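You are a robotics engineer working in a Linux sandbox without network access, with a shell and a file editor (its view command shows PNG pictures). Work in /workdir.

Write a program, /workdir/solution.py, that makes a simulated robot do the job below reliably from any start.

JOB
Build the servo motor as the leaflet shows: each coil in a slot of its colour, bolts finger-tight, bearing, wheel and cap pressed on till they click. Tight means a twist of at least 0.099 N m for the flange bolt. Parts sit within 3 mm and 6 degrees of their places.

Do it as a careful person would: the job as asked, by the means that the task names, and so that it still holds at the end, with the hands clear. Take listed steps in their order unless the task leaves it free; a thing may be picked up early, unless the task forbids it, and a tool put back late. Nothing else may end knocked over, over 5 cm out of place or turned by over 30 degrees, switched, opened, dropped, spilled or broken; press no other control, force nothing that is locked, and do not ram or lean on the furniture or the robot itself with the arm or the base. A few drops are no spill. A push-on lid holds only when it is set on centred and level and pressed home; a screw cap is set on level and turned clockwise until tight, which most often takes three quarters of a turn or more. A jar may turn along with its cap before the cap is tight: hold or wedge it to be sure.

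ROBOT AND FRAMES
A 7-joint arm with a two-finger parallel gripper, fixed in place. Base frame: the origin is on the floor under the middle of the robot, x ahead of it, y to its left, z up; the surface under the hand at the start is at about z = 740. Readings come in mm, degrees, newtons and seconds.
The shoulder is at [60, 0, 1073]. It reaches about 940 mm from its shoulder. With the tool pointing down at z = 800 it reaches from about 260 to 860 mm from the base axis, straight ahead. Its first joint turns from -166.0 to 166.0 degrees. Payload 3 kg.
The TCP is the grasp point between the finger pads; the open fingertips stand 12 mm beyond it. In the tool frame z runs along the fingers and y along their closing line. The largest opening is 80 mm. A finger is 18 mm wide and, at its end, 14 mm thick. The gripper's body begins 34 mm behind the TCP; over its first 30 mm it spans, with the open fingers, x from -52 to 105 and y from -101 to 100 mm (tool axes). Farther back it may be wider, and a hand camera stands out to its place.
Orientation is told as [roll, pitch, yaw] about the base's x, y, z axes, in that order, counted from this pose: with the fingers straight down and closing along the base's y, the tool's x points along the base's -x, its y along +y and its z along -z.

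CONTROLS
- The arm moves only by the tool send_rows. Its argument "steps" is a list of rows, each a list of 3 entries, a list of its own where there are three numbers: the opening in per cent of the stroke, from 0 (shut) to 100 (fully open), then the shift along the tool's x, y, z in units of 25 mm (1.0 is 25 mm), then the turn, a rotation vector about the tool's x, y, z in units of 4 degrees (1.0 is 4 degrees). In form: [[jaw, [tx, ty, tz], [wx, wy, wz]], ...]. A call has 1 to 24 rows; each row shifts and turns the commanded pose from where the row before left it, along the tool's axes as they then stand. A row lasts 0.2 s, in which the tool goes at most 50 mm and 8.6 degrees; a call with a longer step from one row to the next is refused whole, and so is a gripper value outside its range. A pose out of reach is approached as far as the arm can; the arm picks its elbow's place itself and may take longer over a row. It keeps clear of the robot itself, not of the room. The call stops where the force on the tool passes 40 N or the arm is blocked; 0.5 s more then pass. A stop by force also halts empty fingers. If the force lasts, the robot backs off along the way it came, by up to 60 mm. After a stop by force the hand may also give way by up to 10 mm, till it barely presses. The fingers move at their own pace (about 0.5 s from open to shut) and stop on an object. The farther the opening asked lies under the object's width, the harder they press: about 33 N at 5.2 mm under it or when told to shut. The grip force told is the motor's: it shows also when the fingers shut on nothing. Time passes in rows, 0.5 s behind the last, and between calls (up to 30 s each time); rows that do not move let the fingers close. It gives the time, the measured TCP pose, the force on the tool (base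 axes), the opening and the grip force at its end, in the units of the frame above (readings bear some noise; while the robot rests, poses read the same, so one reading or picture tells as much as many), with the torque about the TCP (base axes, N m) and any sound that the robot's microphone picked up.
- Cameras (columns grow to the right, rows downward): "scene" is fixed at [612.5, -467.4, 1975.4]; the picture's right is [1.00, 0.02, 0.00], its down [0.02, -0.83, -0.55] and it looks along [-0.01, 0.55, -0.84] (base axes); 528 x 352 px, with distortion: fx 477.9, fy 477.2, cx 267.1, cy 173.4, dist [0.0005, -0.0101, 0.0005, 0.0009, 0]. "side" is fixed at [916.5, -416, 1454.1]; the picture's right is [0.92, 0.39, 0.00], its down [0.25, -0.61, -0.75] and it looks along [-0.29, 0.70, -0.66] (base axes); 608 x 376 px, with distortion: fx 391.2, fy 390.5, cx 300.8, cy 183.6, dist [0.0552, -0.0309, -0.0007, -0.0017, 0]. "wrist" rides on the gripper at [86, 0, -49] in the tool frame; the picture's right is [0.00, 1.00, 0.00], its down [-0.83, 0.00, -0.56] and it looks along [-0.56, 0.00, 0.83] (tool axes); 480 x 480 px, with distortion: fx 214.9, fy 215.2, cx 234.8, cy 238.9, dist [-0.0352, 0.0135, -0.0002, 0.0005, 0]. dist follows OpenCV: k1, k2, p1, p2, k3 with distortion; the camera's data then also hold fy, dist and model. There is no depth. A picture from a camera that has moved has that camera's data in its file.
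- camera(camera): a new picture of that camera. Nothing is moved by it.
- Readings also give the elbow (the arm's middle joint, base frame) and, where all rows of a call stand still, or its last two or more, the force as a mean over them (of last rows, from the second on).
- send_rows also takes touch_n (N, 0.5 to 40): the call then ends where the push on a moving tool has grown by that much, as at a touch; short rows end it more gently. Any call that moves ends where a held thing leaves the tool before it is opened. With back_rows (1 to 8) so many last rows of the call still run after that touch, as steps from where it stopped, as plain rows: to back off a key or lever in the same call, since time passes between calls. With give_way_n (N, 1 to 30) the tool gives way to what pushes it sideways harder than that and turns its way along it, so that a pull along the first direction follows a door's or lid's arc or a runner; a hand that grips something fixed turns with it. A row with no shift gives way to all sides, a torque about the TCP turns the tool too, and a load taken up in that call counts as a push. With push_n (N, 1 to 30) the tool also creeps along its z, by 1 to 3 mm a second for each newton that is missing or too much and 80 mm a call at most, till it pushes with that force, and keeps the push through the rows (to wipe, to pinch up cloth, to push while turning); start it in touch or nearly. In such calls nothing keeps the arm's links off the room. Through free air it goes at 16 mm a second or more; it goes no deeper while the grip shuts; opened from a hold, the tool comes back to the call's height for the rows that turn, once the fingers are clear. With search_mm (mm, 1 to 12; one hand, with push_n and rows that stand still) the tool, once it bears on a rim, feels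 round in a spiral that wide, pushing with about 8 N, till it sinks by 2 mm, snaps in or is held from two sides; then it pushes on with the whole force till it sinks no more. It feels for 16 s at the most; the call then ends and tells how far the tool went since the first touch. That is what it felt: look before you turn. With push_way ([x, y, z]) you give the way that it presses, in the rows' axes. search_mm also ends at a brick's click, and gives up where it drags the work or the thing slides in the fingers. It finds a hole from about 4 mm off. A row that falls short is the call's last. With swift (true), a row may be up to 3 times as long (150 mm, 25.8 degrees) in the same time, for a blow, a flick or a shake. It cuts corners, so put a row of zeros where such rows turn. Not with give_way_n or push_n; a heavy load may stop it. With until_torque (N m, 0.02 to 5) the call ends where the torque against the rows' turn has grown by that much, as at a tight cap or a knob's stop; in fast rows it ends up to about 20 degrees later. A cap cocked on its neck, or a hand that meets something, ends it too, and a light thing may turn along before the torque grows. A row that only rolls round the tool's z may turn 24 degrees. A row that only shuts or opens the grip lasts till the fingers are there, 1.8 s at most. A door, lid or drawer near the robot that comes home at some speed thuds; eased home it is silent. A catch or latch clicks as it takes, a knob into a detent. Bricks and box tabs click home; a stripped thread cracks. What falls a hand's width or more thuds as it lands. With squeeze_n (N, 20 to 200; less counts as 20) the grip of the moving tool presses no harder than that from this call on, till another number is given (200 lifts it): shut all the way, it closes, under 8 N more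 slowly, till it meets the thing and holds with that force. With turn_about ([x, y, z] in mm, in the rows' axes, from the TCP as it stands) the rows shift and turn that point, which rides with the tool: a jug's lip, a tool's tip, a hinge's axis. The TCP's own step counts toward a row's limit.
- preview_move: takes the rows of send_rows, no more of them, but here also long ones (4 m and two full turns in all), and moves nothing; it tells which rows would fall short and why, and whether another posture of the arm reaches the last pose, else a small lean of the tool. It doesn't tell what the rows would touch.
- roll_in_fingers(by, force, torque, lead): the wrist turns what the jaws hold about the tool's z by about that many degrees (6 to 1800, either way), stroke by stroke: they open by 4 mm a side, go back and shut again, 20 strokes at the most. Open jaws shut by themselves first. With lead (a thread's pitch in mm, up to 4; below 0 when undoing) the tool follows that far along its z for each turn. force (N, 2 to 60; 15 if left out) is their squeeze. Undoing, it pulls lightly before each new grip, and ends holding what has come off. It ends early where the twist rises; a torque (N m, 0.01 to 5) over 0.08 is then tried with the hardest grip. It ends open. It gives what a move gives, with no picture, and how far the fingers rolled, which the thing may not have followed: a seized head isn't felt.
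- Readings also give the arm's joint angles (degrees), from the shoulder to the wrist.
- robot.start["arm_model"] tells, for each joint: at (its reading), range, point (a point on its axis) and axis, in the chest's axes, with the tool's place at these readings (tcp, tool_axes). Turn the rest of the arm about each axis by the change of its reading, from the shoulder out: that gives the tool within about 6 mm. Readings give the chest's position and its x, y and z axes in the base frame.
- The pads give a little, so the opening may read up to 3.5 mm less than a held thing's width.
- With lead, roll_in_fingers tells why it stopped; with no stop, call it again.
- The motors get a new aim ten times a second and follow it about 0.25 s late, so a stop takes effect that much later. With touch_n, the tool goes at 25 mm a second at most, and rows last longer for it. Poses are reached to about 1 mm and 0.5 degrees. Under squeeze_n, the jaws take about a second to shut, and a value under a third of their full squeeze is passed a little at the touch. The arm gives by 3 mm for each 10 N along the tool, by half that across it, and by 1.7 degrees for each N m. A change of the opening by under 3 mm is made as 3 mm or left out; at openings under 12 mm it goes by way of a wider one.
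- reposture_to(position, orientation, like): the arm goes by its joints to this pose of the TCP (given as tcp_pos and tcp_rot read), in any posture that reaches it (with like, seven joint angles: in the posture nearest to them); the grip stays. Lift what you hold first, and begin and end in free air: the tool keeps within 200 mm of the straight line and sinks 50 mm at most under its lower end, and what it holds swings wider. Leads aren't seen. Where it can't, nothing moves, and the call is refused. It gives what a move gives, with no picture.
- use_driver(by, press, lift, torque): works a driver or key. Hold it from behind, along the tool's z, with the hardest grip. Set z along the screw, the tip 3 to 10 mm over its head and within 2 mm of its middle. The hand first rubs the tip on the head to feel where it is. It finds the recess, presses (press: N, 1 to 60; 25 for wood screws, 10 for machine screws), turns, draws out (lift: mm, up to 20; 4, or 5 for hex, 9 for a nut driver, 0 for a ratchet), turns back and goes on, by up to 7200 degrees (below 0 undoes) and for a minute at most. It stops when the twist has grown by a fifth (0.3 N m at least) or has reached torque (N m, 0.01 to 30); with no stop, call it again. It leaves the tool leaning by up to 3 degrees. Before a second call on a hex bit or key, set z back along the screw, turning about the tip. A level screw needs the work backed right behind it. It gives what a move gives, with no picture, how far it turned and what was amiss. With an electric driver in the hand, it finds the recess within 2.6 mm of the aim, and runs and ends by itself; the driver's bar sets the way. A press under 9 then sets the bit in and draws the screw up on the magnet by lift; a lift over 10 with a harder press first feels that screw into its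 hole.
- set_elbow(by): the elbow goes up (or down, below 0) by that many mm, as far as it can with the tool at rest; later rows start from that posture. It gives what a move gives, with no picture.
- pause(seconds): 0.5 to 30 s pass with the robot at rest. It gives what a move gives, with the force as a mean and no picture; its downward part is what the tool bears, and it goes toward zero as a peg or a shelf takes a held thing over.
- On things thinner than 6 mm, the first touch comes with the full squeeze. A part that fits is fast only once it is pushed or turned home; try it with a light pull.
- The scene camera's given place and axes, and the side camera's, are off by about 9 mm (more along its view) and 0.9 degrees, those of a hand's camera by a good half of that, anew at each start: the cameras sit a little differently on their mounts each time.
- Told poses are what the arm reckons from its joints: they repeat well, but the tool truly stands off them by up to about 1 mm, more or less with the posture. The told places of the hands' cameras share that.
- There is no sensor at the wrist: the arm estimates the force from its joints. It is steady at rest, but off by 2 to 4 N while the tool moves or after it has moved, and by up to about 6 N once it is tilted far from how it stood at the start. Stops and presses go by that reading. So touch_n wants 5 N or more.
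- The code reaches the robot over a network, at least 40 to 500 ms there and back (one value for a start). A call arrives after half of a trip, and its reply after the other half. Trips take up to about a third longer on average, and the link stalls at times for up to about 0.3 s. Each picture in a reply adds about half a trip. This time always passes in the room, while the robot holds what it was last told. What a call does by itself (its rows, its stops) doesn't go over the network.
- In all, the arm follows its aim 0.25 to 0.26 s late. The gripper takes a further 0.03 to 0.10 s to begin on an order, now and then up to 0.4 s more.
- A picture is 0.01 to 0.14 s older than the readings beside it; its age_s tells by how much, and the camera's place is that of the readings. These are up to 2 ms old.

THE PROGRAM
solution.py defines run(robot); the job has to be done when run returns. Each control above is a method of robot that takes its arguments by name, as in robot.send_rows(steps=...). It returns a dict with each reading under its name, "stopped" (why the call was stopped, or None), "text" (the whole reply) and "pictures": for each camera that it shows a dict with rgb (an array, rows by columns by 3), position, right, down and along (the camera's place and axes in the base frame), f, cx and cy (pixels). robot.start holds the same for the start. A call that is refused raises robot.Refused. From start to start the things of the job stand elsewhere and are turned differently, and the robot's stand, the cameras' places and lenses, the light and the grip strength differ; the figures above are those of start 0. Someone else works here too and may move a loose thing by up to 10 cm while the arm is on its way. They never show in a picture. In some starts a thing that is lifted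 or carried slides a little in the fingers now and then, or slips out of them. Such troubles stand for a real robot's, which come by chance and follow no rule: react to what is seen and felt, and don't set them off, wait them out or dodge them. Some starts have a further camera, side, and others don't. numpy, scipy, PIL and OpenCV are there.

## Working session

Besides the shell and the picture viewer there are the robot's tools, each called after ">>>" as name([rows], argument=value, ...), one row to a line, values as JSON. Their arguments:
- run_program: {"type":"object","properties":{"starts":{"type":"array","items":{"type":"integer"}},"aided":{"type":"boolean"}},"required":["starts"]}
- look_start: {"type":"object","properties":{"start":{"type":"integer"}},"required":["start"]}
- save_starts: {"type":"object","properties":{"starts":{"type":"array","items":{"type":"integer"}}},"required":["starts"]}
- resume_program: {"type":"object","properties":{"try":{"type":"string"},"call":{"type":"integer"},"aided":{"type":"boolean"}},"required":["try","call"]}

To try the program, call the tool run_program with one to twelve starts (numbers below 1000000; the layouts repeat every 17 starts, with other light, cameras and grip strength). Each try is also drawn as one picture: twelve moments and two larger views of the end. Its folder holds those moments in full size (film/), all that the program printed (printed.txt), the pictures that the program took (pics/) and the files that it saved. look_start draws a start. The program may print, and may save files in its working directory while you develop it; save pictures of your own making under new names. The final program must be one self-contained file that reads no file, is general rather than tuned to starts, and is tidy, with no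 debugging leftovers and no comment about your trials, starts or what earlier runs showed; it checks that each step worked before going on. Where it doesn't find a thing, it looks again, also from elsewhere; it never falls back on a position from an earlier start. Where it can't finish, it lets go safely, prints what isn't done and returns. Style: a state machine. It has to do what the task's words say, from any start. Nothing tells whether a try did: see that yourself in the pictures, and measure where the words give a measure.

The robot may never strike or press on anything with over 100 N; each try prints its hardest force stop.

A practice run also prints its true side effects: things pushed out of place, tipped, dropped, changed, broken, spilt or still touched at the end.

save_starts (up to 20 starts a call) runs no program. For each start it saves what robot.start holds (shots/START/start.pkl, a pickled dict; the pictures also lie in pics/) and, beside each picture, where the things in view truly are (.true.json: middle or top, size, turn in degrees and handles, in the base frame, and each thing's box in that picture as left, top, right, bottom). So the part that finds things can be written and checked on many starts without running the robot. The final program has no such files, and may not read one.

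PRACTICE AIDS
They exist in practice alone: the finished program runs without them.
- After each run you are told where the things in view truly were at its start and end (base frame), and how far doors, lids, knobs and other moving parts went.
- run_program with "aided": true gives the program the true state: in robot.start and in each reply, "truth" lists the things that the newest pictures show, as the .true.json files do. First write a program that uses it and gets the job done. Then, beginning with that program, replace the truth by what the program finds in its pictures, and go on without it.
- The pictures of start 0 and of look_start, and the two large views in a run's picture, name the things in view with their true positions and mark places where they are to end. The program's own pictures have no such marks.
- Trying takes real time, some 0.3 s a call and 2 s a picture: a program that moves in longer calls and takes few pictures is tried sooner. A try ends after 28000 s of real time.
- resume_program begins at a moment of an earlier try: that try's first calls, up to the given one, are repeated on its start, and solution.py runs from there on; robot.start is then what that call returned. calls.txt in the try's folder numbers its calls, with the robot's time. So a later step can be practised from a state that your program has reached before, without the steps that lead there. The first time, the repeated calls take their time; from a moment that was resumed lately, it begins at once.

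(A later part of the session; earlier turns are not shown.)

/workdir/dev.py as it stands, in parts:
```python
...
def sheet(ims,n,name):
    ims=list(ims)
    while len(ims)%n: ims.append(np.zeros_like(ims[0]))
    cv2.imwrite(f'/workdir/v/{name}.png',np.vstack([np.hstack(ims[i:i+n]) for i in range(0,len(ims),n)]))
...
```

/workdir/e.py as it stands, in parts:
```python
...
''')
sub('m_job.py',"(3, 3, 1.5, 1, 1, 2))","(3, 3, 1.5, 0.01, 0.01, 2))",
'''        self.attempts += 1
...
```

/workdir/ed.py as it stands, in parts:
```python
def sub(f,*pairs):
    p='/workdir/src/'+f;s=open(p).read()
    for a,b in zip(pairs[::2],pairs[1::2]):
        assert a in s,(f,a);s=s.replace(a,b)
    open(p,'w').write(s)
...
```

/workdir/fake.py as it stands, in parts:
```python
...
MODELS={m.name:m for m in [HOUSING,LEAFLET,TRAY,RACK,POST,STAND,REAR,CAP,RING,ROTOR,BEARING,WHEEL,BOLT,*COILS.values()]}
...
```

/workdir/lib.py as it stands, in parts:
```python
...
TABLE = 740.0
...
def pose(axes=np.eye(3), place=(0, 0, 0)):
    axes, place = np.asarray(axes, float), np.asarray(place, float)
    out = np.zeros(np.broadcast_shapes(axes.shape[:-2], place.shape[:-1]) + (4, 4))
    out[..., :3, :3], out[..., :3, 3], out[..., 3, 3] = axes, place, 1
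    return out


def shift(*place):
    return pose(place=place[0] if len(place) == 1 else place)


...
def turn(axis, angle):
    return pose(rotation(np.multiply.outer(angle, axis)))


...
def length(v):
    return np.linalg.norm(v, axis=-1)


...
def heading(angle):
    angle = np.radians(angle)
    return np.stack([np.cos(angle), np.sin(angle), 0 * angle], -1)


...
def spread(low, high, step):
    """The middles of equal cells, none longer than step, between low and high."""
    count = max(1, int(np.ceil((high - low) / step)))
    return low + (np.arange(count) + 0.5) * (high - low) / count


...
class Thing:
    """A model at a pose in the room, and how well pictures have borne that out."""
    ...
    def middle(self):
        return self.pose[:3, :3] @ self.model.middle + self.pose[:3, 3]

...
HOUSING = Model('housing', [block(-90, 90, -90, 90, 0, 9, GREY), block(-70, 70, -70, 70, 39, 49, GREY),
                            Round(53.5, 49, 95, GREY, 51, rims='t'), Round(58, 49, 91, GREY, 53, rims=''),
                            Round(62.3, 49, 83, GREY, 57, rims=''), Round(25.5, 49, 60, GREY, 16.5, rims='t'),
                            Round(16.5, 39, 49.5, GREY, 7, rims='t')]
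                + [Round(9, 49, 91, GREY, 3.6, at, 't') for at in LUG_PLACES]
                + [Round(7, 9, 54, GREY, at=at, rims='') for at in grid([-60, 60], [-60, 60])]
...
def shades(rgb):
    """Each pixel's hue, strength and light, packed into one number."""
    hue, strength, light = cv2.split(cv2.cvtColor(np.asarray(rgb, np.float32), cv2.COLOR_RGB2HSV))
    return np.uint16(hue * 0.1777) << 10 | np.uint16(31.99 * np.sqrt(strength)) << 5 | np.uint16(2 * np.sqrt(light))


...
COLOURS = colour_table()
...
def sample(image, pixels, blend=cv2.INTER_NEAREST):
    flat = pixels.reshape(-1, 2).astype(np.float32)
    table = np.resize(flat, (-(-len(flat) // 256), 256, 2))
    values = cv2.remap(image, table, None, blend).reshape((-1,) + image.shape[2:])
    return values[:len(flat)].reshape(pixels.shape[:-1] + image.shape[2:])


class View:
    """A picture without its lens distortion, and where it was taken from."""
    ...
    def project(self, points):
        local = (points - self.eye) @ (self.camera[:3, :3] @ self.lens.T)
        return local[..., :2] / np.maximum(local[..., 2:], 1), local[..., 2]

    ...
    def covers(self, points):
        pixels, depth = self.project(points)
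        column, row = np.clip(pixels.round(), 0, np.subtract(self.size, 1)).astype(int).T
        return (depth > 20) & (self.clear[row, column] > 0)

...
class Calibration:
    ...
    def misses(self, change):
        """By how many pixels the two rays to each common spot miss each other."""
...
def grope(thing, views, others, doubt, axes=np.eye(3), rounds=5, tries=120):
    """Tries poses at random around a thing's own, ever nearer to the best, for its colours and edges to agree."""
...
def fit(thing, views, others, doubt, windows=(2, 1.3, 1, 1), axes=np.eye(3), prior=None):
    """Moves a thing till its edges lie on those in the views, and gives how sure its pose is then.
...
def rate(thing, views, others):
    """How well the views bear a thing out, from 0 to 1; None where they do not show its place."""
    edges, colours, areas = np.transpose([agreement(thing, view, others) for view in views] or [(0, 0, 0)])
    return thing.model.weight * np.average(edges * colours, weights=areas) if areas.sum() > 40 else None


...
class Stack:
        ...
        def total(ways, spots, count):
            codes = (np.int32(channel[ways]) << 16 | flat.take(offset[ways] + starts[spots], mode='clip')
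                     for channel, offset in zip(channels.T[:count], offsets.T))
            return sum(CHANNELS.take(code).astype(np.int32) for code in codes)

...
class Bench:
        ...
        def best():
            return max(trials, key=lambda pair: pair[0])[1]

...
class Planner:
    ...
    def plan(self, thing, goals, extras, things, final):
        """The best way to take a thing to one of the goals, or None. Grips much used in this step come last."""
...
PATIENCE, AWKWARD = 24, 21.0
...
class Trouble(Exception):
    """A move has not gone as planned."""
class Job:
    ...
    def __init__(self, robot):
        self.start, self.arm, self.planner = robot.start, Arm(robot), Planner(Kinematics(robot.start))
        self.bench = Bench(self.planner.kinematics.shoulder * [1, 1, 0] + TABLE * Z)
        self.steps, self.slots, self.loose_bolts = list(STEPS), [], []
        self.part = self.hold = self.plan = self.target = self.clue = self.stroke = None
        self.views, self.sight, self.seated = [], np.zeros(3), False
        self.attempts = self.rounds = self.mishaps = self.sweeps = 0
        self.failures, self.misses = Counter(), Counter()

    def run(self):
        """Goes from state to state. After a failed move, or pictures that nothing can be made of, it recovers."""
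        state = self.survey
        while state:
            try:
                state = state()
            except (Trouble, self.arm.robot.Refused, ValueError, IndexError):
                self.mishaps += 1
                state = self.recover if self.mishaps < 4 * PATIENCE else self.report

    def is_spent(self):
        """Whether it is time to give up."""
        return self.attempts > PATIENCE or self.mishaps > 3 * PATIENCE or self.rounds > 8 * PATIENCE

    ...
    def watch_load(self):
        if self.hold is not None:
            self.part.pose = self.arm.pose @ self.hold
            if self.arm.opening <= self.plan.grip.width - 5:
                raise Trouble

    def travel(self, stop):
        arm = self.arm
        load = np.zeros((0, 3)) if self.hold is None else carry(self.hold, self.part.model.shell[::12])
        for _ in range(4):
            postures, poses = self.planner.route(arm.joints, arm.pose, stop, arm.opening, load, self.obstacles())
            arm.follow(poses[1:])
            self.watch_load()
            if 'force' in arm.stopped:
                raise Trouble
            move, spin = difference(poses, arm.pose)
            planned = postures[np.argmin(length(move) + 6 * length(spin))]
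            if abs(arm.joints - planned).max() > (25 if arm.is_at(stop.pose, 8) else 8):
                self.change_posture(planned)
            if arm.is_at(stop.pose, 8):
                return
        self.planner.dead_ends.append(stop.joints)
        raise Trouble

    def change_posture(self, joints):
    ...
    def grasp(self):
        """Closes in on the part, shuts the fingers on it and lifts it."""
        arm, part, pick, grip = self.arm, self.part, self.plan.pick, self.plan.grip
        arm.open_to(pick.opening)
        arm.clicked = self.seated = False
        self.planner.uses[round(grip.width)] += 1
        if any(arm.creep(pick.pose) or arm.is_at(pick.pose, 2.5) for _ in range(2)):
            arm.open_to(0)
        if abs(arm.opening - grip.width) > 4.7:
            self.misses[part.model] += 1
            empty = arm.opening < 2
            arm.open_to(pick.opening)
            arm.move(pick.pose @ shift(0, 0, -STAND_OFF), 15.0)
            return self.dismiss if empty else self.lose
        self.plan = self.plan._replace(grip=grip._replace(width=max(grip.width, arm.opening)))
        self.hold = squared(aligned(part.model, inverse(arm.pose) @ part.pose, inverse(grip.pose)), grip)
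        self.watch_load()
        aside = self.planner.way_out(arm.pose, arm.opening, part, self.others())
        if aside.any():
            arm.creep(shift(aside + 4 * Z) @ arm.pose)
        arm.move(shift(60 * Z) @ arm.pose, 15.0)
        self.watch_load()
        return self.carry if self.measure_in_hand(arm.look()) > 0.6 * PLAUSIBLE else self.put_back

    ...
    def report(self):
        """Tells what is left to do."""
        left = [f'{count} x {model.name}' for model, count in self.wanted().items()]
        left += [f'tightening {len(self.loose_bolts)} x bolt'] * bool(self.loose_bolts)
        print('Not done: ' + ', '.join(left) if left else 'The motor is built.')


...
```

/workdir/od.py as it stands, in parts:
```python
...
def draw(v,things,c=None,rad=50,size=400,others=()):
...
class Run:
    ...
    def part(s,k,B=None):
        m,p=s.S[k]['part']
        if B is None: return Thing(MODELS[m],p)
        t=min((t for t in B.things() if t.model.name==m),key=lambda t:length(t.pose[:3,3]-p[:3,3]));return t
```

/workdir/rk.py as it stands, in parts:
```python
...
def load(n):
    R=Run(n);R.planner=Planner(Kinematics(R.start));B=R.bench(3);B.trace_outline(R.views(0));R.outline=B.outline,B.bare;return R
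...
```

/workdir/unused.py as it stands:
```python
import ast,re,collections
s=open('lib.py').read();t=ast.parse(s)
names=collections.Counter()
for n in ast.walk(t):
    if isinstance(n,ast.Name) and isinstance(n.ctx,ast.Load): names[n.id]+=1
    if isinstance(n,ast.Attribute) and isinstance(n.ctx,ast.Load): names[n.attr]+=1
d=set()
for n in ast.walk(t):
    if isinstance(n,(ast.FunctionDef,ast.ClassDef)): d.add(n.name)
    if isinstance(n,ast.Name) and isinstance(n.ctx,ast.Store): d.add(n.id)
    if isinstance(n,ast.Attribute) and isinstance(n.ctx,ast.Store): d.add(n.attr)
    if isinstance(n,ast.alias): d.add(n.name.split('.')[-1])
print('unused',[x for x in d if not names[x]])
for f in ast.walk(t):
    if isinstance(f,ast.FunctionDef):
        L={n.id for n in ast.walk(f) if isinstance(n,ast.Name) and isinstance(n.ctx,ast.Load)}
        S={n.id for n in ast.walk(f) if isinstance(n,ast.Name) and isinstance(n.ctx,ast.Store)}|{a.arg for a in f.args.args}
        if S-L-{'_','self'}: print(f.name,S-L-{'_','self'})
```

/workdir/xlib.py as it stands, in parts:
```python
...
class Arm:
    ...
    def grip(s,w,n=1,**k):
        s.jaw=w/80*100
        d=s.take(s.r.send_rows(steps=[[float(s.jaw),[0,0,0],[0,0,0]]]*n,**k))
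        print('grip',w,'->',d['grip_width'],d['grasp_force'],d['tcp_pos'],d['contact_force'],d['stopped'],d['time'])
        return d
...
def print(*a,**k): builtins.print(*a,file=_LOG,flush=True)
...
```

View /workdir/v/fin_023_start204.png

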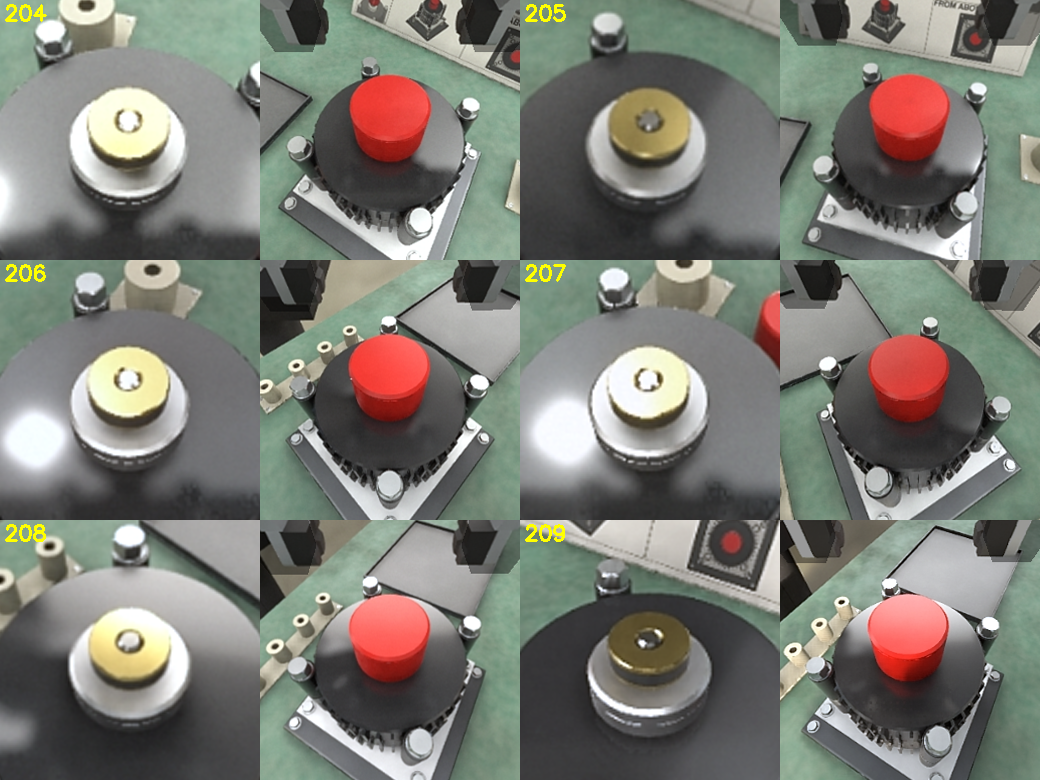

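View /workdir/v/fin_023_start212.png

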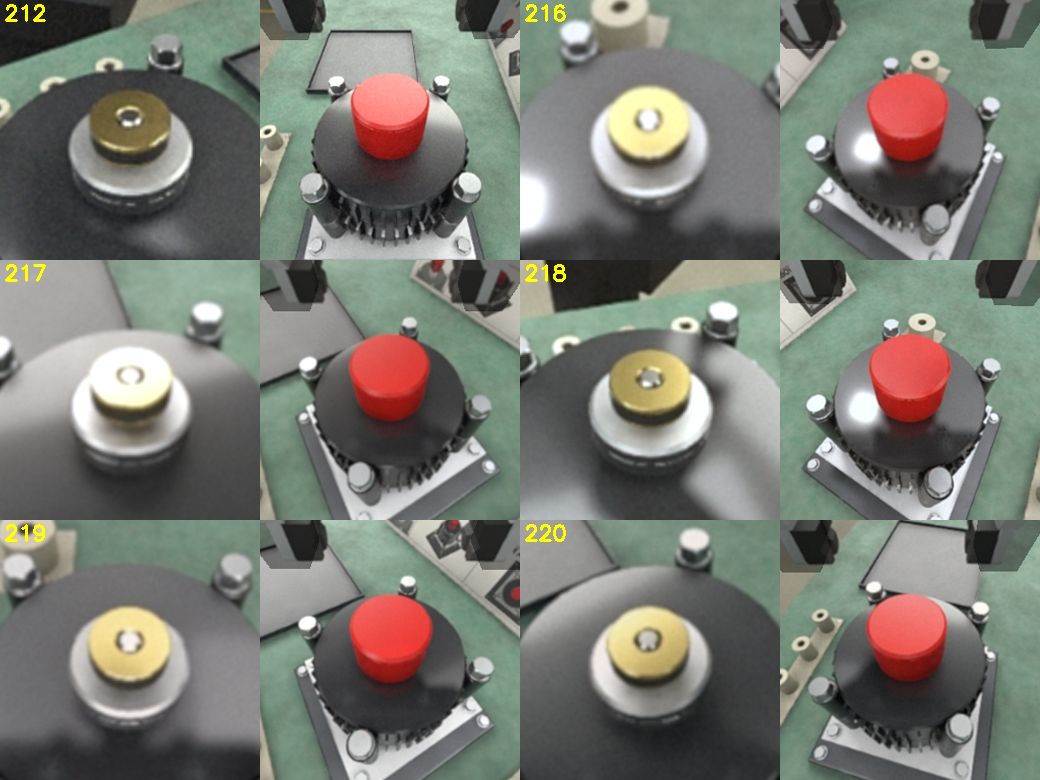

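```bash
cd /workdir && for d in runs/022_*; do grep "checked" $d/log.txt | tail -2 | tr '\n' ' ' | sed 's/  */ /g; s/array//g'; echo; done | cut -c1-200; for d in runs/023_*; do tail -3 $d/calls.txt | awk '{printf "%s ",substr($4,1,3)}'; echo -n "| "; done; echo
cat > q.py <<'E'
from od import *
import glob
ims=[]
for name,c in (('023_start207',(389,460)),('023_start208',(650,-150)),('023_start220',(389,460))):
    F=sorted(glob.glob(f'/workdir/runs/{name}/pics/*_wrist.png'),key=lambda f:int(os.path.basename(f).split('_')[0]))[1:];best=(0,None)
    P=np.array([*c,853.])+46*heading(spread(0,360,4))
    for f in F:
        p=json.load(open(f[:-3]+'json'));p['rgb']=cv2.imread(f)[:,:,::-1];v=View(p)
        if v.covers(P).all() and length(v.eye-P.mean(0))<260:
            s=COLOURS[:3,sample(shades(v.rgb),v.project(P)[0])].mean(1);s=s.min()+s.sum()
            if s>best[0]: best=(s,v)
    ims.append(draw(best[1],[],np.array([*c,845.]),75,340))
sheet(ims,3,'q')
E
timeout 300 python3 q.py
```

```text
 checked (([318.2, 460.7, 891.2]), 2.3) tilt0.0 yaw-134.9 s0.55 checked (([318.1, 460.4, 887.1]), 0.9) tilt0.0 yaw-134.8 s0.65 
 checked (([458.9, 459.7, 891.8]), 0.5) tilt0.0 yaw-14.9 s0.52 checked (([459.6, 459.7, 887.4]), 0.3) tilt0.0 yaw15.0 s0.61 
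 checked (([459.3, 317.7, 892.9]), 1.8) tilt0.0 yaw30.0 s0.49 checked (([459.5, 317.8, 888. ]), 0.1) tilt0.0 yaw90.2 s0.59 
 checked (([459.3, 459.3, 891.7]), 1.7) tilt0.0 yaw15.1 s0.47 checked (([459.8, 459.9, 887.3]), 0.4) tilt0.0 yaw14.9 s0.58 
 checked (([458.7, 389.4, 891.8]), 0.6) tilt0.0 yaw-14.8 s0.58 checked (([459.1, 388.9, 887.5]), 0.3) tilt0.0 yaw179.9 s0.65 
 checked (([530.6, 389.5, 891.6]), 0.1) tilt0.0 yaw-179.8 s0.55 checked (([530.5, 389.5, 887.2]), 0.4) tilt0.0 yaw180.0 s0.65 
 checked (([389.2, 459.1, 891.4]), 1.3) tilt0.0 yaw105.2 s0.56 checked (([388.6, 459.4, 888. ]), 0.2) tilt0.0 yaw90.1 s0.56 
 checked (([ 649.4, -149.1, 891.7]), 0.4) tilt0.0 yaw-59.8 s0.53 checked (([ 650. , -149.2, 887.9]), 0.2) tilt0.0 yaw-59.9 s0.59 
sen cam sen | sen cam sen | sen cam sen | sen cam sen | sen cam sen | sen cam sen | sen cam sen | sen cam sen | sen cam sen | sen cam sen | sen cam sen | sen cam sen | 
```

View /workdir/v/q.png

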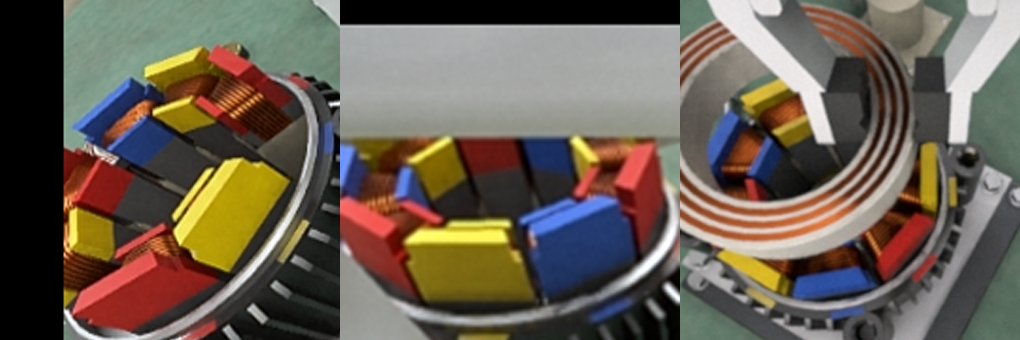

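```bash
cd /workdir && cat > q.py <<'E'
from ed import *
sub('m_job.py','''        self.attempts = self.rounds = self.mishaps = self.sweeps = 0
        self.failures, self.misses = Counter(), Counter()
''','''        self.attempts = self.rounds = self.sweeps = 0
        self.failures, self.misses, self.mishaps = Counter(), Counter(), Counter()
''','''            except (Trouble, self.arm.robot.Refused, ValueError, IndexError):
                self.mishaps += 1
                state = self.recover if self.mishaps < 4 * PATIENCE else self.report
''','''            except (Trouble, self.arm.robot.Refused, ValueError, IndexError) as mishap:
                self.mishaps[f'{mishap} in {state.__name__}'] += 1
                state = self.recover if self.mishaps.total() < 4 * PATIENCE else self.report
''','self.mishaps > 3 * PATIENCE','self.mishaps.total() > 3 * PATIENCE',
'''            if self.arm.opening <= self.plan.grip.width - 5:
                raise Trouble
''','''            if self.arm.opening <= self.plan.grip.width - 5:
                raise Trouble(f'{self.part.model.name} dropped')
''','''            if 'force' in arm.stopped:
                raise Trouble
''','''            if 'force' in arm.stopped:
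                raise Trouble('knock')
''','''        self.planner.dead_ends.append(stop.joints)
        raise Trouble
''','''        self.planner.dead_ends.append(stop.joints)
        raise Trouble('pose not reached')
''','''            self.misses[part.model] += 1
''','''            self.misses[part.model] += 1
            self.mishaps[f'{part.model.name} missed in grasp'] += 1
''','''        """Tells what is left to do."""
''','''        """Tells what went wrong on the way, and what is left to do."""
        if self.mishaps:
            print('Mishaps: ' + ', '.join(f'{count} x {mishap}' for mishap, count in self.mishaps.items()))
''')
E
python3 q.py && sh build.sh && timeout 400 python3 fake.py 3; cp lib.py solution.py; diff good_023.py solution.py | grep -c '^[<>]'; python3 unused.py; awk 'length>120' solution.py; grep -n "raise " solution.py; cp lib.py good_024.py
cat > coil.py <<'E'
"python3 coil.py RUN colour x y yaw: best agreement of a seated coil over the run's pictures"
from od import *
import glob
name,col,x,y,yaw=sys.argv[1:];t=Thing(MODELS[col+' coil'],shift(float(x),float(y),792.)@turn(Z,float(yaw)));H=Thing(HOUSING,shift(t.pose[:3,3]*[1,1,0]-37.7*heading(float(yaw))+TABLE*Z))
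F=sorted(glob.glob(f'/workdir/runs/{name}/pics/*_wrist.png'),key=lambda f:int(os.path.basename(f).split('_')[0]))[1:];out=[]
for f in F:
    p=json.load(open(f[:-3]+'json'));p['rgb']=cv2.imread(f)[:,:,::-1];v=View(p)
    if length(v.eye-t.middle)<220 and v.covers(t.middle[None]).all():
        u=Thing(t.model,t.pose);grope(u,[v],[H],(3,3,3,2,2,2));fit(u,[v],[H],(2,2,2,2,2,2));out.append((rate(u,[v],[H]) or 0,os.path.basename(f),v,u))
out.sort(key=lambda o:-o[0]);print([(round(float(o[0]),2),o[1]) for o in out[:4]]);sheet([draw(o[2],[o[3]],H.pose[:3,3]+105*Z,75,340,[H]) for o in out[:2]],2,'q')
E
timeout 170 python3 coil.py 023_start220 blue 351.6 463 175
```

```text
The motor is built.
25
unused ['__init__', 'numpy', '_']
outline {'step', 'eye'}
1699:                raise Trouble(f'{self.part.model.name} dropped')
1709:                raise Trouble('knock')
1717:        raise Trouble('pose not reached')
1731:                raise Trouble('knock')
[(0.35, '354_wrist.png'), (0.33, '373_wrist.png'), (0.32, '362_wrist.png'), (0.31, '299_wrist.png')]
```

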